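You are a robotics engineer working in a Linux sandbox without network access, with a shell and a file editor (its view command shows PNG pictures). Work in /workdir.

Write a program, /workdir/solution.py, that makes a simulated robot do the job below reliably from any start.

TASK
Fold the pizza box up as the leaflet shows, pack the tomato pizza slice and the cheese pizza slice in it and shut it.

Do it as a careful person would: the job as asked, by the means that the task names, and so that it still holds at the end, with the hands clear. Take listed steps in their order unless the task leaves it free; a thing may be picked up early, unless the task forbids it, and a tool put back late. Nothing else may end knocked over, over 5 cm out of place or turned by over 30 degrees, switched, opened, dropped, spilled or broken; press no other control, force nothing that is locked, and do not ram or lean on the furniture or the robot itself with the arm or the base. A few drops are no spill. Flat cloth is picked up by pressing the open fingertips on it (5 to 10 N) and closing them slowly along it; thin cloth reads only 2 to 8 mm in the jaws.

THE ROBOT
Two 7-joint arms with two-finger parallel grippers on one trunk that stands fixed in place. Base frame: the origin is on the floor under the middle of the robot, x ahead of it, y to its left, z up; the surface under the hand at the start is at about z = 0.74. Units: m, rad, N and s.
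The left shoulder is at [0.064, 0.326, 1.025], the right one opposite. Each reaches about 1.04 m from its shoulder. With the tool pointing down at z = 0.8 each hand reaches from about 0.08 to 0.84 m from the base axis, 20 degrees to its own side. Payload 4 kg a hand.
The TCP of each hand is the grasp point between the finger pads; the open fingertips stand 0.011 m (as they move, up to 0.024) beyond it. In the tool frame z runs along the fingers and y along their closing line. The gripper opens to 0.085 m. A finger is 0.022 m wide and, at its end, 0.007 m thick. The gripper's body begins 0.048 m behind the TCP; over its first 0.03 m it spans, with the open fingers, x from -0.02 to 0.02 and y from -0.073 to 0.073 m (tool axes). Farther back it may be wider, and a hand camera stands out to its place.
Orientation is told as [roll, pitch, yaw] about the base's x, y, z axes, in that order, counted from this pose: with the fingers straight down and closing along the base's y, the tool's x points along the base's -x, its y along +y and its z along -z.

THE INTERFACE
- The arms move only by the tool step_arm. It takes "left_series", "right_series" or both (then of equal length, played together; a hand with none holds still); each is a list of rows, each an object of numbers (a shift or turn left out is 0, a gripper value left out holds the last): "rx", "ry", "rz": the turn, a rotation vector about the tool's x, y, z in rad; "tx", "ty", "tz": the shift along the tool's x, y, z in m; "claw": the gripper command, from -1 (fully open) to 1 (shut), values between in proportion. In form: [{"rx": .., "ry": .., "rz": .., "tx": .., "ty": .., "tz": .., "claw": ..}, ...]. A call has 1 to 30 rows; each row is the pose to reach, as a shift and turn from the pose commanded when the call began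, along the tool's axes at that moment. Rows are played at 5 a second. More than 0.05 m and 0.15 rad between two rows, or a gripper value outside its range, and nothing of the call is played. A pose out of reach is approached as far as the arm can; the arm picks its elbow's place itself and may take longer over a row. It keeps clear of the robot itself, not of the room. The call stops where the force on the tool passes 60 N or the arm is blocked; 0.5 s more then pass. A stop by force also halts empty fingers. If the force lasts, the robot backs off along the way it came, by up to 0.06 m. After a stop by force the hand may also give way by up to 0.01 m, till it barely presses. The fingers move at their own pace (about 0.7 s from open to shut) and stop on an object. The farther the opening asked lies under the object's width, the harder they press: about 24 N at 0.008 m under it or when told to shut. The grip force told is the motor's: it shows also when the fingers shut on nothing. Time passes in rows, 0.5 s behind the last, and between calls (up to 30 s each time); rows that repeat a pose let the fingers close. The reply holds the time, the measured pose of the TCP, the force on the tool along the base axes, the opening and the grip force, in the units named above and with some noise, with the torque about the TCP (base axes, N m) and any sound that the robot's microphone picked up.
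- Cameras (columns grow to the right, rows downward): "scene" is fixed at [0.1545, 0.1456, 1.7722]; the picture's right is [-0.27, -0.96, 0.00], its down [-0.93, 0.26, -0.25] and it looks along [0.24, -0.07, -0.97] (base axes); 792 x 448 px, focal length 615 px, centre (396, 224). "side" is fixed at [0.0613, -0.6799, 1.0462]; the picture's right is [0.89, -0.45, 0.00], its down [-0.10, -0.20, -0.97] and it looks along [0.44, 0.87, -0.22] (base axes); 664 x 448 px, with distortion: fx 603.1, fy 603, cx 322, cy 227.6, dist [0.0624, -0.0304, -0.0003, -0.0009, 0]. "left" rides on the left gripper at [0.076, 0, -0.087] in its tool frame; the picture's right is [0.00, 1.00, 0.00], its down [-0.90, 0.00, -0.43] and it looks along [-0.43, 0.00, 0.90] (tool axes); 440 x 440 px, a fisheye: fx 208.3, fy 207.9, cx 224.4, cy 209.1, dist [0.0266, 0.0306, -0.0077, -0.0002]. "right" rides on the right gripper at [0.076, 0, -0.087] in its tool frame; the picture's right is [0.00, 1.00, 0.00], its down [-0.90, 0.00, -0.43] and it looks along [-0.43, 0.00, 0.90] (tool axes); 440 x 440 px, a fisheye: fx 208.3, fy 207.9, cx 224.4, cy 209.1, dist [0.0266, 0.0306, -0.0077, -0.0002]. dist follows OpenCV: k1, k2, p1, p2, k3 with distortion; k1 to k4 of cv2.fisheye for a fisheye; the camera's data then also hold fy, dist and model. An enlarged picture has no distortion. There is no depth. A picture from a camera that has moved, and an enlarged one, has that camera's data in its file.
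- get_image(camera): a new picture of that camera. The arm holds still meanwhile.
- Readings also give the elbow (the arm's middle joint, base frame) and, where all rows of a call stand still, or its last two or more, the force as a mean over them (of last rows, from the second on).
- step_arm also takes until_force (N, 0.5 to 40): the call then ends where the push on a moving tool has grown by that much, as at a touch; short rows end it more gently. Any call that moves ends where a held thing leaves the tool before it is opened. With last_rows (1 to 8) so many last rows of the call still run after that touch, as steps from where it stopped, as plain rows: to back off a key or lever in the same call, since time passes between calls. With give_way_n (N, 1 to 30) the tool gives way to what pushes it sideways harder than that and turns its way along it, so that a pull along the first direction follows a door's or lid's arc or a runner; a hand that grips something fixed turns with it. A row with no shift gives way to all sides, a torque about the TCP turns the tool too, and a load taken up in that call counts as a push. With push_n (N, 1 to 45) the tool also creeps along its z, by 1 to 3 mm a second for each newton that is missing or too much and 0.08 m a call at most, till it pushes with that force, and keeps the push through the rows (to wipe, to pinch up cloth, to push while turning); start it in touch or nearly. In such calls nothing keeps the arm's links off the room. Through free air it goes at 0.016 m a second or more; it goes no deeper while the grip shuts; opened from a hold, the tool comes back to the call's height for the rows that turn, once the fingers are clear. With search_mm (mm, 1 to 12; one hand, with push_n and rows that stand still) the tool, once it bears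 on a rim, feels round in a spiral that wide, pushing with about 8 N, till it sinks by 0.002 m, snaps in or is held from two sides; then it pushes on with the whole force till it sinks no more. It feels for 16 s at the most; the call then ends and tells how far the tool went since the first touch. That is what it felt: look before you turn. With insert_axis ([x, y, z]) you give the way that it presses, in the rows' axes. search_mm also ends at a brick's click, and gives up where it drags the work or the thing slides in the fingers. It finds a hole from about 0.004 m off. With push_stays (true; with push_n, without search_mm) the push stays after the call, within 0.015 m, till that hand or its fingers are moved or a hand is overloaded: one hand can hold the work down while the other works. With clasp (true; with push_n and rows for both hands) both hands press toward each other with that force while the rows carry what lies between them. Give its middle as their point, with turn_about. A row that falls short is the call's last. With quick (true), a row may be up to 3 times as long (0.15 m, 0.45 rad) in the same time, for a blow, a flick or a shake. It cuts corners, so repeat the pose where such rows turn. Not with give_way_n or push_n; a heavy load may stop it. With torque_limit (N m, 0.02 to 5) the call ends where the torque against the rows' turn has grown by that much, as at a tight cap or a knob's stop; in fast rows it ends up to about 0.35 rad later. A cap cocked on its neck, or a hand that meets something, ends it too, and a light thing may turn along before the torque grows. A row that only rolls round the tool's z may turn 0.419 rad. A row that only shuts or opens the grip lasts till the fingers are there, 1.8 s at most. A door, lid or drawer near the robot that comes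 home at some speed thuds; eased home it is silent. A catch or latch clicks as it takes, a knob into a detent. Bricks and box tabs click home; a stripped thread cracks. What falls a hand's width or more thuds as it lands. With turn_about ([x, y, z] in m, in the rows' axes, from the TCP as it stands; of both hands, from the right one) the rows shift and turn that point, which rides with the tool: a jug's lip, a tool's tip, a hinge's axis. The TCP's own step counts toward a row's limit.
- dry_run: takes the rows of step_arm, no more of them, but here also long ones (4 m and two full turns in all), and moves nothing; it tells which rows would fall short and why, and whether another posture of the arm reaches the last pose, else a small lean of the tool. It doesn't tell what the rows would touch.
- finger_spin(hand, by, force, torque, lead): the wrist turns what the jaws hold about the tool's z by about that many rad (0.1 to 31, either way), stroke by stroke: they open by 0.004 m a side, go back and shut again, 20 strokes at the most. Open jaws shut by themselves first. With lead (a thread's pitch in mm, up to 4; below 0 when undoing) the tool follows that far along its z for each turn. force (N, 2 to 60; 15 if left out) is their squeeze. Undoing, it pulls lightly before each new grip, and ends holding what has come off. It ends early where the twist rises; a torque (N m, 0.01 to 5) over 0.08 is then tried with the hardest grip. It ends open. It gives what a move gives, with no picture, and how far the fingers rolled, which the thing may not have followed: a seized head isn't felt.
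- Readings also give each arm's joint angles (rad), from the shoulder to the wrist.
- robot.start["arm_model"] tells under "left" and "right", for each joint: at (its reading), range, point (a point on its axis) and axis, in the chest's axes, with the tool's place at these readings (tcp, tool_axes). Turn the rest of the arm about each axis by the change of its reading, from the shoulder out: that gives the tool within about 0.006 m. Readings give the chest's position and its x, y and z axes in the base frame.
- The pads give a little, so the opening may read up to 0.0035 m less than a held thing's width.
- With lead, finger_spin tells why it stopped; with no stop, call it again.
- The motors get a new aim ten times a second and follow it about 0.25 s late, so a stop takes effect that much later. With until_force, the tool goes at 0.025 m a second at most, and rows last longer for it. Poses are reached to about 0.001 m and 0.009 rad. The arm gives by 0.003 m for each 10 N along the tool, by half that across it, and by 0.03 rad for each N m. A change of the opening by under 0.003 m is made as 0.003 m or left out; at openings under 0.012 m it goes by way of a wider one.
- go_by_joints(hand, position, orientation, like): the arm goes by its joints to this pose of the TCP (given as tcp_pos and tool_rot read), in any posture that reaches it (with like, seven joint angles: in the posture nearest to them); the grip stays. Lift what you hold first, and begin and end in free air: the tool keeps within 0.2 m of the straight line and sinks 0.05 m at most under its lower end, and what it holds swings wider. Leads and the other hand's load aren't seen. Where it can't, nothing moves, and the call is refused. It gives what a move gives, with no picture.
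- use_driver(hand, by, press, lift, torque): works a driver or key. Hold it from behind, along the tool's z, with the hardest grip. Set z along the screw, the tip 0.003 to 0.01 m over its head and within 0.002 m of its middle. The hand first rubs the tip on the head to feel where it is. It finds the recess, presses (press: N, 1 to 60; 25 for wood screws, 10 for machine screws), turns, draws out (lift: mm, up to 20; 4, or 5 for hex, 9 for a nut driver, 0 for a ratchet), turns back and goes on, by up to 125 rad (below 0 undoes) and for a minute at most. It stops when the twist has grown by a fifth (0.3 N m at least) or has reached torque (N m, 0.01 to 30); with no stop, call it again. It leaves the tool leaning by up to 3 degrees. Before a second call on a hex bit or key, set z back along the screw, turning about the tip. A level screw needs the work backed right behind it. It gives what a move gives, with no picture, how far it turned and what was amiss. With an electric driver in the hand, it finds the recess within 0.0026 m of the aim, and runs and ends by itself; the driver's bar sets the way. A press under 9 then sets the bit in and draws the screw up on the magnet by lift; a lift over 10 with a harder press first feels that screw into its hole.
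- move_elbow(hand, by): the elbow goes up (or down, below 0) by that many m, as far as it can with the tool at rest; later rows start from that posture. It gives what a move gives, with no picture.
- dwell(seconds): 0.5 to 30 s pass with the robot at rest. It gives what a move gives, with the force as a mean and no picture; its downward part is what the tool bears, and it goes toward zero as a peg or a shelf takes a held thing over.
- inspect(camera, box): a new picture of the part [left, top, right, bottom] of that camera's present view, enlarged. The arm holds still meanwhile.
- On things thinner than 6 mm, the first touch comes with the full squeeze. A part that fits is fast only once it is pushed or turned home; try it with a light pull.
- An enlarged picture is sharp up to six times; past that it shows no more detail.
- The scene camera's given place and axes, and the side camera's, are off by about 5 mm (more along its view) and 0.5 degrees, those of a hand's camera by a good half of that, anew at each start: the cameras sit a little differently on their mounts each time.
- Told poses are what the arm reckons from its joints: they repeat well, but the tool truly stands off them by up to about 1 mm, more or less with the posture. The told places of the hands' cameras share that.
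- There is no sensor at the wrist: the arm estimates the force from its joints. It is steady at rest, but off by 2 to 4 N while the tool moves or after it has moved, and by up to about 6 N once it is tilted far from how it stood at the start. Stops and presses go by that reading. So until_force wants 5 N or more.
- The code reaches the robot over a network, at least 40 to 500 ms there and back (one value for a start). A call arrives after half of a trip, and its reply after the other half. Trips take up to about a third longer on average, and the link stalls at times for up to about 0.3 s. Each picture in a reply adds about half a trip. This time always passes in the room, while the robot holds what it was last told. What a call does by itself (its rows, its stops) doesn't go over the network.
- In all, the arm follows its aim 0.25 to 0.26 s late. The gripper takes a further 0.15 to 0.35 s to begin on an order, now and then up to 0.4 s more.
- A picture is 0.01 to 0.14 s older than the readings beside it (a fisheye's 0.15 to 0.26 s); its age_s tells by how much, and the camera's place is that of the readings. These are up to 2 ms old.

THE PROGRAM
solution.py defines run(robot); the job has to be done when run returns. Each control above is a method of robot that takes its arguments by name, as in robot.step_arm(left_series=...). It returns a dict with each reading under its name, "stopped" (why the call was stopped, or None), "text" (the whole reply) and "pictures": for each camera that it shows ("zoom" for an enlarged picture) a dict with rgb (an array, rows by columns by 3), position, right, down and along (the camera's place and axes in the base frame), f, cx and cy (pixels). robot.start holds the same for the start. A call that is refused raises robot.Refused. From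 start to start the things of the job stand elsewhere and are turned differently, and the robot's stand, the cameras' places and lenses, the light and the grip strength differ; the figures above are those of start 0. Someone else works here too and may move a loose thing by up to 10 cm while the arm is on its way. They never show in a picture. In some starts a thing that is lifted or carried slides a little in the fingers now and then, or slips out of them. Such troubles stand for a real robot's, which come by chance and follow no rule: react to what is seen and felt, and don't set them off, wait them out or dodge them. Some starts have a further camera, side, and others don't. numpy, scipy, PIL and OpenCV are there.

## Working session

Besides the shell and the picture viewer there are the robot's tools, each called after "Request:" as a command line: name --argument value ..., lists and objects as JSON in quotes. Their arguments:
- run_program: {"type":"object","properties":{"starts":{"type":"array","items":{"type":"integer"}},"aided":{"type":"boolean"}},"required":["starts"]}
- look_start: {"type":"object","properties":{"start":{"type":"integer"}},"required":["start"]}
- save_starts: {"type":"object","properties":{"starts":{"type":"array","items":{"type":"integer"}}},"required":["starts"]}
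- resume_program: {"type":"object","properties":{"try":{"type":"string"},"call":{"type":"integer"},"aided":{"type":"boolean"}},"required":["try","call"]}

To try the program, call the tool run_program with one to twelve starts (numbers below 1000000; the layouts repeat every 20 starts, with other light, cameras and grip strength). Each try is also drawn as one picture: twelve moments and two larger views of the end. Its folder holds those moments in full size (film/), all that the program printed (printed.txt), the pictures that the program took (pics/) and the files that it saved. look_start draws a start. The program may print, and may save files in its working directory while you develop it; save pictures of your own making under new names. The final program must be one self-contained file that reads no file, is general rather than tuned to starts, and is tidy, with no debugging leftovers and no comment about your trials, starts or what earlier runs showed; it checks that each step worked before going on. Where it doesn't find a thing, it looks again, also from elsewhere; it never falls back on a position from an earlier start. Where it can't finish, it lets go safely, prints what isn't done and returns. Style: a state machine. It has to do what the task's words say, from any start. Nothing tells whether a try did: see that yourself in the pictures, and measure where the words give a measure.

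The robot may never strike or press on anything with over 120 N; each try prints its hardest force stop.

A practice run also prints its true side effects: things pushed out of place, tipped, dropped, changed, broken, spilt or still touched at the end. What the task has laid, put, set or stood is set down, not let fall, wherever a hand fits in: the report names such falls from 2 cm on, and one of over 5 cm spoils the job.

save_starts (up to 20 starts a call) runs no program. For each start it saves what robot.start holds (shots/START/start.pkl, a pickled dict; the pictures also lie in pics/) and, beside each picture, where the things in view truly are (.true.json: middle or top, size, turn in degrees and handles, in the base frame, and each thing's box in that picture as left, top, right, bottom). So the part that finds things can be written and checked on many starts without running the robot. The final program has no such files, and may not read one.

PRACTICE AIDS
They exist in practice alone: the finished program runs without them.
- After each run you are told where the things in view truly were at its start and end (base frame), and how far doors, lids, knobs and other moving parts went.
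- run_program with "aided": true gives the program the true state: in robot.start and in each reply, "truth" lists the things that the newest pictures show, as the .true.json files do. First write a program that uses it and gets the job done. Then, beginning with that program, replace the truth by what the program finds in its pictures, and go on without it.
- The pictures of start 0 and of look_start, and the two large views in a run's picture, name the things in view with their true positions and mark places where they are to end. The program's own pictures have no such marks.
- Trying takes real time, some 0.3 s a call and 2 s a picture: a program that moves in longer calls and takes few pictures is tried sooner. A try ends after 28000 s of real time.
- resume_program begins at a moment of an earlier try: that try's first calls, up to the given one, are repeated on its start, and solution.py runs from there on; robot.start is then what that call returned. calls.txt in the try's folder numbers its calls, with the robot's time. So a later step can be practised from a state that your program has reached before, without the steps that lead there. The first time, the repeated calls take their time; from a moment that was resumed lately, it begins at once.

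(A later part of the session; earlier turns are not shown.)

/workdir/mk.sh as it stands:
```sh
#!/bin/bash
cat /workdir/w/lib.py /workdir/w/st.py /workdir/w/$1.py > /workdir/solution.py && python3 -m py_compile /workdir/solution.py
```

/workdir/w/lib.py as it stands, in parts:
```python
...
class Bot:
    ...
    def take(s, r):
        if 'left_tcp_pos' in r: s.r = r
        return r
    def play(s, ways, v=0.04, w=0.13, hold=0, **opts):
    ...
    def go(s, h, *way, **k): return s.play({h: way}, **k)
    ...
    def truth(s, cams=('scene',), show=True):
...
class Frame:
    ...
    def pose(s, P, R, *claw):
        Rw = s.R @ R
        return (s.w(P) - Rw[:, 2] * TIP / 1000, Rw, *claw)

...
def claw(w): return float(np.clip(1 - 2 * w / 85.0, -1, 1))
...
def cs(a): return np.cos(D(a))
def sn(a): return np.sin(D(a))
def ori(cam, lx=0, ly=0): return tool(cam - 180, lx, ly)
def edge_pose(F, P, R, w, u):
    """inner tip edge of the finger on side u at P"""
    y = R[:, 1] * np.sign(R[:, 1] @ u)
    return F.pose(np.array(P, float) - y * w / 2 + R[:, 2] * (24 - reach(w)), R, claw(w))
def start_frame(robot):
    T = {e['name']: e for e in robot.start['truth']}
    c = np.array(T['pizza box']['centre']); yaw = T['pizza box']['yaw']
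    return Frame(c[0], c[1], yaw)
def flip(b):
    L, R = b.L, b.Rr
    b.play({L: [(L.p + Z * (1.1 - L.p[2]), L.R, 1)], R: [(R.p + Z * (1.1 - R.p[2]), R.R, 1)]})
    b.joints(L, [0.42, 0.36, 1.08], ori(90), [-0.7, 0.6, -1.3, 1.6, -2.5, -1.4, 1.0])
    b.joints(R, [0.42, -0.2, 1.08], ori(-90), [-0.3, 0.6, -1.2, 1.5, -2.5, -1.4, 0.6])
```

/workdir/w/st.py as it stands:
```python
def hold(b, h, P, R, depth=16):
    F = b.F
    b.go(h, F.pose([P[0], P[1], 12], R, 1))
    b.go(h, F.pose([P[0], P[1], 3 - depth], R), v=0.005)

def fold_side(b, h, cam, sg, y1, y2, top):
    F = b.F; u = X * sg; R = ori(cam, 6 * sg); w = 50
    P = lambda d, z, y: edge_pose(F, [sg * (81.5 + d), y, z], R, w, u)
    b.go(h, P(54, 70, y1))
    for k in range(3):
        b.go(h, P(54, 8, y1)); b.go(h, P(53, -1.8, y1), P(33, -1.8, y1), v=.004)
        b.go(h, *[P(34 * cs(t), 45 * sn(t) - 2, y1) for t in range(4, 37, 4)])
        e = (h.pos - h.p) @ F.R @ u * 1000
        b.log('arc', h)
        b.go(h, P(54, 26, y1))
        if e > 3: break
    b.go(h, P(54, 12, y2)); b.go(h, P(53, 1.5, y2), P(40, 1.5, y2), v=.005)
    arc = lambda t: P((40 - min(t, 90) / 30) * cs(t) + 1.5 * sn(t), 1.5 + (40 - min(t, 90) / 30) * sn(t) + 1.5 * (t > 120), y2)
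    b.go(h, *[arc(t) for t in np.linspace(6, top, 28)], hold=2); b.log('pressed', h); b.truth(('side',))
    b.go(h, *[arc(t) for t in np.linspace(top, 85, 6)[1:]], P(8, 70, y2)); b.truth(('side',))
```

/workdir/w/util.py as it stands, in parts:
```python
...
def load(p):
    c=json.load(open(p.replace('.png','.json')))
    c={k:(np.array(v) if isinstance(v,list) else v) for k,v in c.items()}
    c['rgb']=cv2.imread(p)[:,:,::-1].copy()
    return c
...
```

```bash
cd /workdir
cat > w/e3.py <<'E'
def run(robot):
    b = Bot(robot); L, R = b.L, b.Rr
    F = b.F = start_frame(robot)
    flip(b)
    b.play({R: [F.pose([-40, -50, 120], ori(-90), 1)], L: [F.pose([130, -20, 120], ori(90), claw(50))]})
    hold(b, R, [-40, -50], ori(-90), 18)
    fold_side(b, L, 90, 1, -50, 60, 125)
    h = L; Rr = ori(90, 6); y2 = 60
    P = lambda d, z, y: edge_pose(F, [81.5 + d, y, z], Rr, 50, X)
    arc = lambda t: P(37 * cs(t) + 1.5 * sn(t), 1.5 + 37 * sn(t) + 1.5 * (t > 120), y2)
    def cyc(dw, n=1):
        b.go(h, P(50, 70, y2), P(50, 25, y2), arc(50))
        for k in range(n):
            b.go(h, *[arc(t) for t in np.linspace(50, 125, 8)], hold=2)
            if k == n - 1:
                if dw: b.take(robot.dwell(seconds=dw))
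                print('dwell', dw, n, np.round(L.force)); b.truth(('side',))
            b.go(h, *[arc(t) for t in np.linspace(125, 45, 6)])
        b.go(h, P(40, 70, y2)); b.truth(('side',))
    cyc(0); cyc(30); cyc(0, 4)
    # bend it back with the outer finger's back
    for d in (25, 40):
        b.go(h, P(-25, 70, y2), P(-25, 30, y2), P(d - 22, 30, y2), P(d - 15, 34 - d / 2.2, y2), hold=1); print('back'); b.truth(('side',))
        b.go(h, P(-25, 30, y2), P(-25, 70, y2)); b.truth(('side',))
E
./mk.sh e3
```

```text
(no output)
```

Request:
run_program --starts '[1]' --aided true

```text
start 1: the program ran to its end; ended at 123 s after 50 calls; force stops 0; side effects: carry is still touched; picture: runs/013_start1/film.png
truly, at the start (base frame, m): pizza box middle [0.409, 0.178, 0.741], turned 0.0 degrees; tomato pizza slice middle [0.425, -0.104, 0.757], turned 1.0 degrees; pizza box inside top [0.409, 0.18, 0.743], turned 0.0 degrees; cheese pizza slice middle [0.513, -0.103, 0.757], turned 1.0 degrees; clear pane middle [0.473, -0.25, 0.794], turned 0.0 degrees; pizza box right side middle [0.515, 0.177, 0.741], turned to 0.0 degrees (shut 90.0, open 0.0); pizza box right back ear middle [0.516, 0.288, 0.741], turned to 0.0 degrees (shut 90.0, open 0.0); pizza box back wall middle [0.41, 0.289, 0.741], turned to -0.0 degrees (shut 90.0, open 0.0); pizza box right front ear middle [0.514, 0.065, 0.741], turned to -0.0 degrees (shut 90.0, open 0.0); pizza board middle [0.469, -0.103, 0.744], turned -89.0 degrees; pizza box front wall middle [0.408, 0.068, 0.741], turned to -0.0 degrees (shut 90.0, open 0.0); yellow sign middle [0.473, -0.31, 0.765], turned 0.0 degrees; pane holder middle [0.473, -0.28, 0.752], turned 0.0 degrees; leaflet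 middle [0.783, 0.156, 0.873], turned -104.0 degrees; pizza box wall top middle [0.408, 0.04, 0.741], turned to 0.0 degrees (shut 90.0, open 0.0); pizza box right lid wing middle [0.507, 0.397, 0.741], turned to 0.0 degrees (shut 90.0, open 0.0)
truly, at the end (base frame, m): pizza box middle [0.408, 0.183, 0.741], turned 0.0 degrees; tomato pizza slice middle [0.425, -0.104, 0.757], turned 1.0 degrees; pizza box inside top [0.408, 0.185, 0.743], turned 0.0 degrees; cheese pizza slice middle [0.513, -0.103, 0.757], turned 1.0 degrees; pizza box front wall middle [0.408, 0.072, 0.742], turned to 0.1 degrees (shut 90.0, open 0.0); pizza box left side middle [0.302, 0.183, 0.742], turned to 0.1 degrees (shut 90.0, open 0.0); pizza box left front ear middle [0.302, 0.07, 0.742], turned to 0.1 degrees (shut 90.0, open 0.0); pizza box wall top middle [0.408, 0.045, 0.742], turned to -0.0 degrees (shut 90.0, open 0.0); pizza box right side middle [0.506, 0.183, 0.758], turned to 44.3 degrees (shut 90.0, open 0.0); pizza box right back ear middle [0.506, 0.294, 0.758], turned to 0.0 degrees (shut 90.0, open 0.0); pizza box back wall middle [0.407, 0.294, 0.742], turned to 0.1 degrees (shut 90.0, open 0.0); pizza box inner wall middle [0.408, 0.018, 0.742], turned to -0.0 degrees (shut 90.0, open 0.0); pizza box right front ear middle [0.507, 0.071, 0.758], turned to 0.0 degrees (shut 90.0, open 0.0); pizza box left back ear middle [0.302, 0.293, 0.742], turned to 0.1 degrees (shut 90.0, open 0.0); pizza box lid middle [0.407, 0.399, 0.742], turned to -0.1 degrees (shut 90.0, open 0.0); pizza box right lid wing middle [0.502, 0.403, 0.742], turned to -0.0 degrees (shut 90.0, open 0.0)
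truly, parts that move: pizza box right side turns from 90 (shut) to 0 (open) degrees: 0 at the start, 0 to 118.9 on the way, 44.3 at the end; pizza box right back ear turns from 90 (shut) to 0 (open) degrees: 0 at the start, 0 to 0 on the way, 0 at the end; pizza box back wall turns from 90 (shut) to 0 (open) degrees: -0 at the start, -0 to 0.1 on the way, 0.1 at the end; pizza box right front ear turns from 90 (shut) to 0 (open) degrees: -0 at the start, -0 to -0 on the way, 0 at the end; pizza box front wall turns from 90 (shut) to 0 (open) degrees: -0 at the start, -0 to 0.1 on the way, 0.1 at the end; pizza box wall top turns from 90 (shut) to 0 (open) degrees: 0 at the start, 0 to 0 on the way, -0 at the end; pizza box right lid wing turns from 90 (shut) to 0 (open) degrees: 0 at the start, 0 to 0 on the way, -0 at the end; pizza box inner wall turns from 90 (shut) to 0 (open) degrees: 0 at the start, 0 to 0 on the way, -0 at the end
[35s] arc 
   l tip [ 91.3 -48.8  27.2] err [7.  1.3 3.3] 0.021 F [8.1 1.7 0.3] op 51.2 q [-0.1  1.  -0.9  1.6 -2.3 -1.1  0.5]
[47s] pressed 
   l tip [38.9 59.4 34.4] err [ 2.4 -0.6  1.6] 0.009 F [3.5 0.7 0.6] op 50.0 q [-0.4  0.9 -1.   1.9 -2.3 -1.   0.6]
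   TRUTH ([0.407, 0.181, 0.741], 0.0, 0) rs=115
   TRUTH ([0.407, 0.181, 0.741], 0.0, 0) rs=59
dwell 0 1 [2. 1. 2.]
   TRUTH ([0.407, 0.182, 0.741], 0.0, 0) rs=117
   TRUTH ([0.407, 0.182, 0.741], 0.0, 0) rs=63
dwell 30 1 [ 1. -1.  0.]
   TRUTH ([0.407, 0.183, 0.741], 0.0, 0) rs=118
   TRUTH ([0.407, 0.183, 0.741], 0.0, 0) rs=69
dwell 0 4 [ 2. -1.  2.]
   TRUTH ([0.407, 0.183, 0.741], 0.0, 0) rs=118
   TRUTH ([0.407, 0.183, 0.741], 0.0, 0) rs=70
back
   TRUTH ([0.407, 0.183, 0.741], 0.0, 0) rs=46
   TRUTH ([0.407, 0.183, 0.741], 0.0, 0) rs=56
back
   TRUTH ([0.408, 0.183, 0.741], 0.0, 0) rs=22
   TRUTH ([0.408, 0.183, 0.741], 0.0, 0) rs=44
```

```bash
cd /workdir && ls && cat w/lib.py && cat w/st.py && cat w/e2.py && cat w/e3.py
```

```text
__pycache__
mk.sh
pics
runs
shots
solution.py
start0
w
import numpy as np
import cv2
from scipy.spatial.transform import Rotation as Rot
np.set_printoptions(precision=4, suppress=True, linewidth=200)
DOWN = np.diag([-1.0, 1.0, -1.0])
D = np.radians

def rx(a): return Rot.from_euler('x', a, degrees=True).as_matrix()
def ry(a): return Rot.from_euler('y', a, degrees=True).as_matrix()
def rz(a): return Rot.from_euler('z', a, degrees=True).as_matrix()
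def rv(R): return Rot.from_matrix(R).as_rotvec()
def rm(v): return Rot.from_rotvec(v).as_matrix()

class Kin:
    def __init__(s, model, chest, axes):
        A = np.array(axes).T
        s.at = np.array(model['at']); s.lim = np.array(model['range'])
        s.pt = np.array(model['point']) @ A.T + chest
        s.ax = np.array(model['axis']) @ A.T
        s.ax /= np.linalg.norm(s.ax, axis=1)[:, None]
        s.p0 = A @ model['tcp'] + chest
        s.R0 = Rot.from_matrix(A @ np.array(model['tool_axes']).T).as_matrix()
    def fk(s, q):
        R = np.eye(3); t = np.zeros(3); pts = []; axs = []
        for i in range(7):
            pts.append(R @ s.pt[i] + t); axs.append(R @ s.ax[i])
            r = cv2.Rodrigues(s.ax[i] * (q[i] - s.at[i]))[0]
            t = R @ (s.pt[i] - r @ s.pt[i]) + t; R = R @ r
        return R @ s.p0 + t, R @ s.R0, np.array(pts), np.array(axs)
    def ik(s, p, R, q, n=60, margin=0.05):
        q = np.array(q, float)
        for _ in range(n):
            pp, RR, pts, axs = s.fk(q)
            e = np.r_[p - pp, 0.3 * cv2.Rodrigues(R @ RR.T)[0].ravel()]
            if np.linalg.norm(e) < 1e-4: break
            J = np.vstack([np.cross(axs, pp - pts).T, 0.3 * axs.T])
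            dq = J.T @ np.linalg.solve(J @ J.T + 1e-4 * np.eye(6), e)
            q = np.clip(q + dq * min(1, 0.4 / np.abs(dq).max()), s.lim[:, 0] + margin, s.lim[:, 1] - margin)
        return q, np.linalg.norm(e)

class Hand:
    def __init__(s, bot, name):
        s.bot, s.name = bot, name
        s.claw = 1 - 2 * min(1, bot.r[name + '_opening'] / 0.085)
        s.sync()
    def sync(s): s.p, s.R = s.pos, s.rot
    @property
    def pos(s): return np.array(s.bot.r[s.name + '_tcp_pos'])
    @property
    def rot(s): return Rot.from_euler('xyz', s.bot.r[s.name + '_tool_rot']).as_matrix() @ DOWN
    @property
    def force(s): return np.array(s.bot.r[s.name + '_wrist_force'])
    @property
    def q(s): return np.array(s.bot.r[s.name + '_joint angles'])
    @property
    def opening(s): return s.bot.r[s.name + '_opening']

def densify(p, R, claw, way, v, w):
    out = []
    for item in way:
        p1, R1 = np.array(item[0], float), item[1]
        c1 = item[2] if len(item) > 2 else claw
        r = rv(R.T @ R1)
        n = max(1, int(np.ceil(max(np.linalg.norm(p1 - p) / v, np.linalg.norm(r) / w) - 1e-9)))
        out += [(p + (p1 - p) * k / n, R @ rm(r * k / n), c1) for k in range(1, n + 1)]
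        p, R, claw = p1, R1, c1
    return out

class Bot:
    def __init__(s, robot):
        s.robot = robot; s.r = robot.start
        s.L, s.Rr = Hand(s, 'left'), Hand(s, 'right')
    def take(s, r):
        if 'left_tcp_pos' in r: s.r = r
        return r
    def play(s, ways, v=0.04, w=0.13, hold=0, **opts):
        rows = {h: densify(h.p, h.R, h.claw, way, v, w) for h, way in ways.items()}
        n = max(len(x) for x in rows.values()) + hold
        for h in rows: rows[h] += [rows[h][-1]] * (n - len(rows[h]))
        for i in range(0, n, 30):
            args = {}
            for h, x in rows.items():
                ser = []
                for p, R, c in x[i:i + 30]:
                    t = h.R.T @ (p - h.p); r = rv(h.R.T @ R)
                    ser.append(dict(zip(('tx', 'ty', 'tz', 'rx', 'ry', 'rz', 'claw'), map(float, (*t, *r, c)))))
                args[h.name + '_series'] = ser
            r = s.take(s.robot.step_arm(**args, **opts))
            for h, x in rows.items():
                h.p, h.R, h.claw = x[i:i + 30][-1]
            if r['stopped'] or 'push_n' in opts:
                for h in rows: h.sync()
                if r['stopped']: return r['stopped']
        return None
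    def go(s, h, *way, **k): return s.play({h: way}, **k)
    def joints(s, h, p, R, like=None):
        a = dict(hand=h.name, position=[float(x) for x in p], orientation=[float(x) for x in Rot.from_matrix(R @ DOWN).as_euler('xyz')])
        if like is not None: a['like'] = [float(x) for x in like]
        r = s.take(s.robot.go_by_joints(**a)); h.p, h.R = np.array(p), R
        return r
    # ---- dev only
    def log(s, tag, *hs):
        print(f'[{s.r["time"]:.0f}s] {tag}', s.r.get('stopped') or '')
        for h in hs:
            print(f'   {h.name[0]} tip', np.round(s.F.tip(h), 1), 'err', np.round((h.pos - h.p) @ s.F.R * 1000, 1), f'{np.linalg.norm(rv(h.R.T@h.rot)):.3f}', 'F', np.round(h.force @ s.F.R, 1), f'op {h.opening*1000:.1f} q', np.round(h.q, 1))
    def truth(s, cams=('scene',), show=True):
        T = {}
        for c in cams:
            r = s.robot.get_image(camera=c)
            for e in r.get('truth', []): T[e['name']] = e
        if show:
            b = T.get('pizza box')
            print('   TRUTH', (b['centre'], b['yaw'], b['tilt']) if b else None, ' '.join(f"{''.join(x[0] for x in n[10:].split())}={e['now']:.0f}" for n, e in sorted(T.items()) if 'now' in e and n.startswith('pizza box') and abs(e['now']) > 0.5))
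        return T
    def zoom(s, cam, P, size):
        c = s.robot.start['pictures'][cam] if cam in s.robot.start.get('pictures', {}) else CAMS[cam]
        d = s.F.w(P) - c['position']; z = d @ c['along']
        u, v = c['f'] * (d @ c['right']) / z + c['cx'], c['f'] * (d @ c['down']) / z + c['cy']
        a = c['f'] * size / 1000 / z / 2; H, W = c['rgb'].shape[:2]
        return s.robot.inspect(camera=cam, box=[int(max(0, u - a)), int(max(0, v - a * H / W)), int(min(W, u + a)), int(min(H, v + a * H / W))])

TIP = 24.0
class Frame:
    """box frame in mm, z = 0 on the table"""
    def __init__(s, x, y, yaw, z=0.74):
        s.o = np.array([x, y, z]); s.R = rz(yaw); s.yaw = yaw
    def w(s, P): return s.o + s.R @ np.array(P, float) / 1000
    def b(s, p): return (np.array(p) - s.o) @ s.R * 1000
    def tip(s, h): return s.b(h.pos + h.rot[:, 2] * TIP / 1000)
    def pose(s, P, R, *claw):
        Rw = s.R @ R
        return (s.w(P) - Rw[:, 2] * TIP / 1000, Rw, *claw)

def tool(yaw=0, lx=0, ly=0):
    """fingers down; the wrist leans toward +X by lx and toward +Y by ly degrees"""
    n = np.array([np.tan(D(lx)), np.tan(D(ly)), 1]); n /= np.linalg.norm(n)
    a = np.cross([0, 0, 1], n); k = np.linalg.norm(a)
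    return (rm(a / k * np.arcsin(k)) if k > 1e-9 else np.eye(3)) @ rz(yaw) @ DOWN

def claw(w): return float(np.clip(1 - 2 * w / 85.0, -1, 1))
def reach(w):
    """how far the fingertips stand beyond the TCP at this opening (mm)"""
    return float(np.interp(w, [0, 10, 20, 30, 40, 50, 60, 70, 85], [23.8, 24.3, 24.3, 23.7, 22.5, 20.9, 18.7, 16.0, 10.9]))

Z = np.array([0, 0, 1.0]); X = np.array([1.0, 0, 0]); Y = np.array([0, 1.0, 0])
def cs(a): return np.cos(D(a))
def sn(a): return np.sin(D(a))
def ori(cam, lx=0, ly=0): return tool(cam - 180, lx, ly)
def edge_pose(F, P, R, w, u):
    """inner tip edge of the finger on side u at P"""
    y = R[:, 1] * np.sign(R[:, 1] @ u)
    return F.pose(np.array(P, float) - y * w / 2 + R[:, 2] * (24 - reach(w)), R, claw(w))
def start_frame(robot):
    T = {e['name']: e for e in robot.start['truth']}
    c = np.array(T['pizza box']['centre']); yaw = T['pizza box']['yaw']
    return Frame(c[0], c[1], yaw)
def flip(b):
    L, R = b.L, b.Rr
    b.play({L: [(L.p + Z * (1.1 - L.p[2]), L.R, 1)], R: [(R.p + Z * (1.1 - R.p[2]), R.R, 1)]})
    b.joints(L, [0.42, 0.36, 1.08], ori(90), [-0.7, 0.6, -1.3, 1.6, -2.5, -1.4, 1.0])
    b.joints(R, [0.42, -0.2, 1.08], ori(-90), [-0.3, 0.6, -1.2, 1.5, -2.5, -1.4, 0.6])
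def hold(b, h, P, R, depth=16):
    F = b.F
    b.go(h, F.pose([P[0], P[1], 12], R, 1))
    b.go(h, F.pose([P[0], P[1], 3 - depth], R), v=0.005)

def fold_side(b, h, cam, sg, y1, y2, top):
    F = b.F; u = X * sg; R = ori(cam, 6 * sg); w = 50
    P = lambda d, z, y: edge_pose(F, [sg * (81.5 + d), y, z], R, w, u)
    b.go(h, P(54, 70, y1))
    for k in range(3):
        b.go(h, P(54, 8, y1)); b.go(h, P(53, -1.8, y1), P(33, -1.8, y1), v=.004)
        b.go(h, *[P(34 * cs(t), 45 * sn(t) - 2, y1) for t in range(4, 37, 4)])
        e = (h.pos - h.p) @ F.R @ u * 1000
        b.log('arc', h)
        b.go(h, P(54, 26, y1))
        if e > 3: break
    b.go(h, P(54, 12, y2)); b.go(h, P(53, 1.5, y2), P(40, 1.5, y2), v=.005)
    arc = lambda t: P((40 - min(t, 90) / 30) * cs(t) + 1.5 * sn(t), 1.5 + (40 - min(t, 90) / 30) * sn(t) + 1.5 * (t > 120), y2)
    b.go(h, *[arc(t) for t in np.linspace(6, top, 28)], hold=2); b.log('pressed', h); b.truth(('side',))
    b.go(h, *[arc(t) for t in np.linspace(top, 85, 6)[1:]], P(8, 70, y2)); b.truth(('side',))
def run(robot):
    b = Bot(robot); L, R = b.L, b.Rr
    F = b.F = start_frame(robot)
    flip(b)
    b.play({R: [F.pose([-40, -50, 120], ori(-90), 1)], L: [F.pose([130, -20, 120], ori(90), claw(50))]})
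    hold(b, R, [-40, -50], ori(-90), 18); b.log('hold', R)
    fold_side(b, L, 90, 1, -50, 60, 168)
    b.go(R, F.pose([-40, -50, 70], ori(-90), 1))
    b.play({R: [F.pose([-120, 0, 80], ori(-90), claw(50))], L: [F.pose([40, 50, 70], ori(90), 1)]})
    hold(b, L, [40, 50], ori(90), 16); b.log('hold', L)
    fold_side(b, R, -90, -1, 50, -60, 182)
    b.go(L, F.pose([40, 50, 70], ori(90), 1)); b.truth(('side',))
def run(robot):
    b = Bot(robot); L, R = b.L, b.Rr
    F = b.F = start_frame(robot)
    flip(b)
    b.play({R: [F.pose([-40, -50, 120], ori(-90), 1)], L: [F.pose([130, -20, 120], ori(90), claw(50))]})
    hold(b, R, [-40, -50], ori(-90), 18)
    fold_side(b, L, 90, 1, -50, 60, 125)
    h = L; Rr = ori(90, 6); y2 = 60
    P = lambda d, z, y: edge_pose(F, [81.5 + d, y, z], Rr, 50, X)
    arc = lambda t: P(37 * cs(t) + 1.5 * sn(t), 1.5 + 37 * sn(t) + 1.5 * (t > 120), y2)
    def cyc(dw, n=1):
        b.go(h, P(50, 70, y2), P(50, 25, y2), arc(50))
        for k in range(n):
            b.go(h, *[arc(t) for t in np.linspace(50, 125, 8)], hold=2)
            if k == n - 1:
                if dw: b.take(robot.dwell(seconds=dw))
                print('dwell', dw, n, np.round(L.force)); b.truth(('side',))
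            b.go(h, *[arc(t) for t in np.linspace(125, 45, 6)])
        b.go(h, P(40, 70, y2)); b.truth(('side',))
    cyc(0); cyc(30); cyc(0, 4)
    # bend it back with the outer finger's back
    for d in (25, 40):
        b.go(h, P(-25, 70, y2), P(-25, 30, y2), P(d - 22, 30, y2), P(d - 15, 34 - d / 2.2, y2), hold=1); print('back'); b.truth(('side',))
        b.go(h, P(-25, 30, y2), P(-25, 70, y2)); b.truth(('side',))
```

```bash
cd /workdir && cat w/util.py && cat w/mont.py && cat mk.sh && ls w runs shots/0 shots/0/pics
```

```text
import json,numpy as np,cv2
def load(p):
    c=json.load(open(p.replace('.png','.json')))
    c={k:(np.array(v) if isinstance(v,list) else v) for k,v in c.items()}
    c['rgb']=cv2.imread(p)[:,:,::-1].copy()
    return c
def project(c,P):
    d=np.asarray(P,float)-c['position']
    x,y,z=d@c['right'],d@c['down'],d@c['along']
    z=np.maximum(z,1e-6)
    a,b=x/z,y/z
    m=c.get('model')
    if m=='fisheye':
        r=np.hypot(a,b)+1e-12;t=np.arctan(r);k=c['dist']
        s=t*(1+k[0]*t**2+k[1]*t**4+k[2]*t**6+k[3]*t**8)/r
        a,b=a*s,b*s
    elif m=='radial':
        k=c['dist'];r2=a*a+b*b;s=1+k[0]*r2+k[1]*r2**2+k[4]*r2**3
        a,b=a*s+2*k[2]*a*b+k[3]*(r2+2*a*a),b*s+k[2]*(r2+2*b*b)+2*k[3]*a*b
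    return np.stack([c['f']*a+c['cx'],c.get('fy',c['f'])*b+c['cy']],-1)
def rect(c,o,yaw,xr,yr,res,z=0.743):
    # rows: x from xr[1] down to xr[0]; cols: y from yr[1] down
    X,Y=np.meshgrid(np.arange(xr[1],xr[0],-res),np.arange(yr[1],yr[0],-res),indexing='ij')
    cs,sn=np.cos(yaw),np.sin(yaw)
    P=np.stack([o[0]+cs*X-sn*Y,o[1]+sn*X+cs*Y,X*0+z],-1)
    uv=project(c,P).astype(np.float32)
    return cv2.remap(c['rgb'],uv[...,0],uv[...,1],cv2.INTER_CUBIC)
import sys,glob,cv2,numpy as np,os
# usage: mont.py run pattern cols width [first last]
run=sorted(glob.glob('/workdir/runs/*'))[-1] if sys.argv[1]=='-' else glob.glob(f'/workdir/runs/{sys.argv[1]}*')[0]
f=sorted(x for p in sys.argv[2].split(',') for x in glob.glob(f'{run}/pics/*{p}*.png'))
cols=int(sys.argv[3]);W=int(sys.argv[4])
if len(sys.argv)>5: f=eval('f['+sys.argv[5]+']')
ims=[]
for x in f:
    i=cv2.imread(x); i=cv2.resize(i,(W,int(i.shape[0]*W/i.shape[1])),interpolation=cv2.INTER_AREA)
    cv2.putText(i,os.path.basename(x)[:-4],(3,14),0,.5,(0,255,0),1); ims.append(i)
rows=[]
for k in range(0,len(ims),cols):
    g=ims[k:k+cols];H=max(i.shape[0] for i in g)
    r=np.zeros((H,W*cols,3),np.uint8)
    for j,i in enumerate(g): r[:i.shape[0],j*W:(j+1)*W]=i
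    rows.append(r)
cv2.imwrite('/workdir/w/a.png',np.vstack(rows)); print(run,len(f))
#!/bin/bash
cat /workdir/w/lib.py /workdir/w/st.py /workdir/w/$1.py > /workdir/solution.py && python3 -m py_compile /workdir/solution.py
runs:
002_start0
003_start1
004_start1
005_start1
006_start1
007_start1
008_start1
009_start1
010_start1
011_start1
012_start1
013_start1

shots/0:
pics
start.pkl

shots/0/pics:
000_left.json
000_left.png
000_left.true.json
000_right.json
000_right.png
000_right.true.json
000_scene.json
000_scene.png
000_scene.true.json
000_side.json
000_side.png
000_side.true.json

w:
a.png
all0.png
all1.png
b.png
e1.py
e2.py
e3.py
geo.py
lib.py
mont.py
st.py
t1.py
util.py
```

View /workdir/start0/pics/000_scene.png

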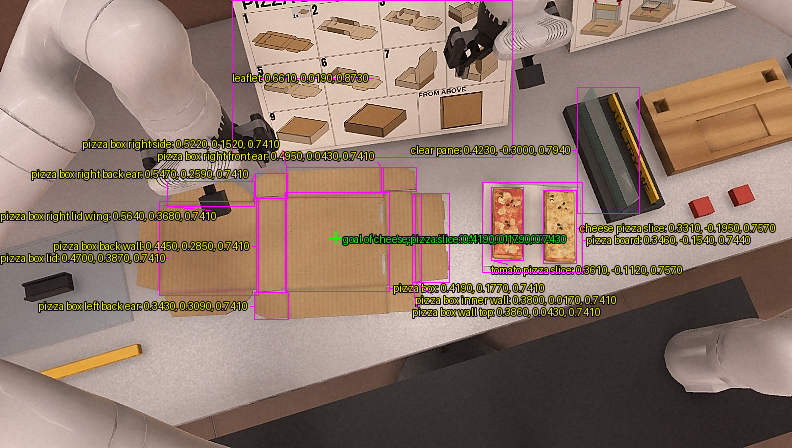

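View /workdir/start0/pics/000_side.png

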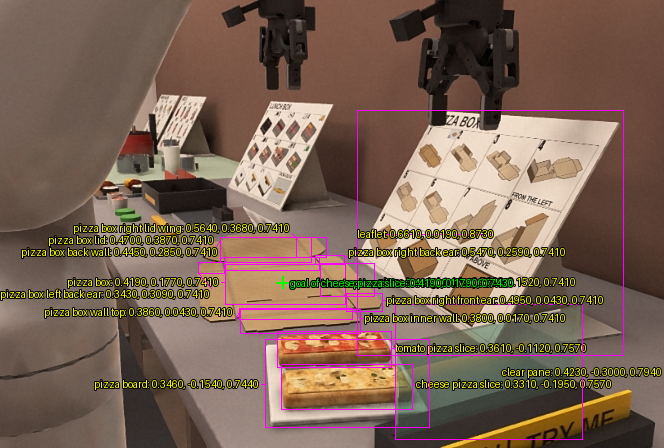

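```bash
cd /workdir && cat shots/1/pics/000_scene.true.json | python3 -c "
import json,sys
for t in json.load(sys.stdin)['things']: print(t)"; cat runs/013_start1/printed.txt | tail -60; cat runs/012_start1/calls.txt | tail -50; ls runs/012_start1 runs/012_start1/film
```

```text
{'name': 'pizza box', 'centre': [0.409, 0.178, 0.741], 'size': [0.163, 0.173, 0.003], 'yaw': 0.0, 'tilt': 0, 'foot_top_z': [0.74, 0.743], 'box': [313, 223, 413, 314]}
{'name': 'tomato pizza slice', 'centre': [0.425, -0.104, 0.757], 'size': [0.052, 0.125, 0.018], 'yaw': 1.0, 'tilt': 0, 'foot_top_z': [0.748, 0.766], 'box': [487, 243, 560, 273]}
{'name': 'pizza box inside', 'top': [0.409, 0.18, 0.743], 'size': [0.136, 0.136], 'yaw': 0.0}
{'name': 'cheese pizza slice', 'centre': [0.513, -0.103, 0.757], 'size': [0.052, 0.125, 0.018], 'yaw': 1.0, 'tilt': 0, 'foot_top_z': [0.748, 0.766], 'box': [484, 198, 555, 226]}
{'name': 'clear pane', 'centre': [0.473, -0.25, 0.794], 'size': [0.202, 0.004, 0.1], 'yaw': 0.0, 'tilt': 0, 'foot_top_z': [0.744, 0.844], 'box': [596, 174, 630, 288]}
{'name': 'pizza box right side', 'centre': [0.515, 0.177, 0.741], 'moves': 'turns', 'axis': [-0.01, -1.0, 0.0], 'pivot': [0.491, 0.178, 0.741], 'now': 0.0, 'shut_open': [90.0, 0.0], 'box': [321, 200, 412, 225]}
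{'name': 'pizza box right back ear', 'centre': [0.516, 0.288, 0.741], 'handles': [[0.512, 0.308, 0.741]], 'moves': 'turns', 'axis': [1.0, -0.01, 0.0], 'pivot': [0.516, 0.261, 0.741], 'now': 0.0, 'shut_open': [90.0, 0.0], 'box': [291, 200, 322, 222]}
{'name': 'pizza box back wall', 'centre': [0.41, 0.289, 0.741], 'moves': 'turns', 'axis': [1.0, -0.01, 0.0], 'pivot': [0.41, 0.265, 0.741], 'now': -0.0, 'shut_open': [90.0, 0.0], 'box': [285, 223, 319, 312]}
{'name': 'pizza box right front ear', 'centre': [0.514, 0.065, 0.741], 'handles': [[0.509, 0.042, 0.741]], 'moves': 'turns', 'axis': [-1.0, 0.01, 0.0], 'pivot': [0.515, 0.094, 0.741], 'now': -0.0, 'shut_open': [90.0, 0.0], 'box': [411, 202, 444, 225]}
{'name': 'pizza board', 'centre': [0.469, -0.103, 0.744], 'size': [0.15, 0.17, 0.008], 'yaw': -89.0, 'tilt': 0, 'foot_top_z': [0.74, 0.748], 'box': [476, 194, 566, 283]}
{'name': 'pizza box front wall', 'centre': [0.408, 0.068, 0.741], 'moves': 'turns', 'axis': [-1.0, 0.01, 0.0], 'pivot': [0.409, 0.092, 0.741], 'now': -0.0, 'shut_open': [90.0, 0.0], 'box': [412, 224, 441, 315]}
{'name': 'yellow sign', 'centre': [0.473, -0.31, 0.765], 'size': [0.202, 0.004, 0.042], 'yaw': 0.0, 'tilt': 0, 'foot_top_z': [0.744, 0.786], 'box': [628, 175, 652, 288]}
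{'name': 'pane holder', 'centre': [0.473, -0.28, 0.752], 'size': [0.22, 0.1, 0.024], 'yaw': 0.0, 'tilt': 0, 'foot_top_z': [0.74, 0.764], 'box': [583, 176, 658, 295]}
{'name': 'leaflet', 'centre': [0.783, 0.156, 0.873], 'size': [0.42, 0.193, 0.265], 'yaw': -104.0, 'tilt': 0, 'foot_top_z': [0.74, 1.005], 'box': [265, 0, 512, 153]}
{'name': 'pizza box wall top', 'centre': [0.408, 0.04, 0.741], 'moves': 'turns', 'axis': [-1.0, 0.01, 0.0], 'pivot': [0.408, 0.044, 0.741], 'now': 0.0, 'shut_open': [90.0, 0.0], 'box': [439, 227, 444, 312]}
{'name': 'pizza box right lid wing', 'centre': [0.507, 0.397, 0.741], 'handles': [[0.52, 0.408, 0.741]], 'moves': 'turns', 'axis': [-0.01, -1.0, 0.0], 'pivot': [0.488, 0.394, 0.741], 'now': 0.0, 'shut_open': [90.0, 0.0], 'box': [208, 204, 289, 226]}
[35s] arc 
   l tip [ 91.3 -48.8  27.2] err [7.  1.3 3.3] 0.021 F [8.1 1.7 0.3] op 51.2 q [-0.1  1.  -0.9  1.6 -2.3 -1.1  0.5]
[47s] pressed 
   l tip [38.9 59.4 34.4] err [ 2.4 -0.6  1.6] 0.009 F [3.5 0.7 0.6] op 50.0 q [-0.4  0.9 -1.   1.9 -2.3 -1.   0.6]
   TRUTH ([0.407, 0.181, 0.741], 0.0, 0) rs=115
   TRUTH ([0.407, 0.181, 0.741], 0.0, 0) rs=59
dwell 0 1 [2. 1. 2.]
   TRUTH ([0.407, 0.182, 0.741], 0.0, 0) rs=117
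   TRUTH ([0.407, 0.182, 0.741], 0.0, 0) rs=63
dwell 30 1 [ 1. -1.  0.]
   TRUTH ([0.407, 0.183, 0.741], 0.0, 0) rs=118
   TRUTH ([0.407, 0.183, 0.741], 0.0, 0) rs=69
dwell 0 4 [ 2. -1.  2.]
   TRUTH ([0.407, 0.183, 0.741], 0.0, 0) rs=118
   TRUTH ([0.407, 0.183, 0.741], 0.0, 0) rs=70
back
   TRUTH ([0.407, 0.183, 0.741], 0.0, 0) rs=46
   TRUTH ([0.407, 0.183, 0.741], 0.0, 0) rs=56
back
   TRUTH ([0.408, 0.183, 0.741], 0.0, 0) rs=22
   TRUTH ([0.408, 0.183, 0.741], 0.0, 0) rs=44
1 1.5 s step_arm
2 12.0 s go_by_joints
3 22.8 s go_by_joints
4 25.6 s step_arm
5 26.8 s step_arm
6 28.6 s step_arm
7 29.6 s step_arm
8 30.8 s step_arm
9 33.0 s step_arm
10 35.4 s step_arm
11 36.4 s step_arm
12 38.4 s step_arm
13 40.2 s step_arm
14 46.8 s step_arm
15 46.9 s get_image
16 49.5 s step_arm
17 49.6 s get_image
18 50.9 s step_arm
19 53.4 s step_arm
20 54.4 s step_arm
21 56.0 s step_arm
22 57.0 s step_arm
23 58.2 s step_arm
24 60.4 s step_arm
25 62.8 s step_arm
26 63.6 s step_arm
27 64.8 s step_arm
28 66.7 s step_arm
29 73.8 s step_arm
30 73.9 s get_image
31 75.9 s step_arm
32 76.0 s get_image
33 77.3 s step_arm
34 77.4 s get_image
runs/012_start1:
calls.txt
film
film.png
pics
printed.txt
solution.py

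runs/012_start1/film:
00_0s.png
01_12s.png
02_23s.png
03_29s.png
04_35s.png
05_47s.png
06_47s.png
07_53s.png
08_60s.png
09_67s.png
10_74s.png
11_78s.png
```

```bash
cd /workdir && ls runs/002_start0/pics runs/003_start1/pics | head -60; cat w/geo.py | head -60
```

```text
runs/002_start0/pics:
000_left.json
000_left.png
000_right.json
000_right.png
000_scene.json
000_scene.png
000_side.json
000_side.png
002_zoom.json
002_zoom.png
003_zoom.json
003_zoom.png
004_zoom.json
004_zoom.png
005_zoom.json
005_zoom.png
006_zoom.json
006_zoom.png
007_zoom.json
007_zoom.png
009_zoom.json
009_zoom.png
010_zoom.json
010_zoom.png
011_zoom.json
011_zoom.png
012_zoom.json
012_zoom.png

runs/003_start1/pics:
000_left.json
000_left.png
000_right.json
000_right.png
000_scene.json
000_scene.png
000_side.json
000_side.png
010_zoom.json
010_zoom.png
014_zoom.json
014_zoom.png
016_side.json
016_side.png
018_side.json
018_side.png
021_side.json
021_side.png
022_zoom.json
022_zoom.png
import json,numpy as np,collections
acc=collections.defaultdict(lambda:collections.defaultdict(list))
for s in range(20):
    names={}
    for c in ['scene','left','right','side']:
        d=json.load(open(f'shots/{s}/pics/000_{c}.true.json'))
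        for e in d['things']: names[e['name']]=e
    b=names['pizza box']; c=np.array(b['centre'])
    # refine yaw
    a=np.radians(b['yaw'])
    far=[names[n] for n in ('pizza box lid flap','pizza box lid') if n in names]
    if far:
        v=np.array(far[0]['centre'])-c; a=np.arctan2(v[1],v[0])-np.pi/2
    R=np.array([[np.cos(a),-np.sin(a),0],[np.sin(a),np.cos(a),0],[0,0,1]])
    for n,e in names.items():
        if n.startswith('pizza box '):
            for k in('centre','pivot','top'):
                if k in e: acc[n][k].append(R.T@(np.array(e[k])-c))
            if 'handles' in e: acc[n]['h'].append(R.T@(np.array(e['handles'][0])-c))
            if 'axis' in e: acc[n]['axis'].append(R.T@np.array(e['axis'])/1000)
np.set_printoptions(precision=1,suppress=True)
for n in sorted(acc):
    print(n,{k:(np.mean(v,0)*1000) for k,v in acc[n].items()},len(list(acc[n].values())[0]), np.std(list(acc[n].values())[0],0)*1000)
```

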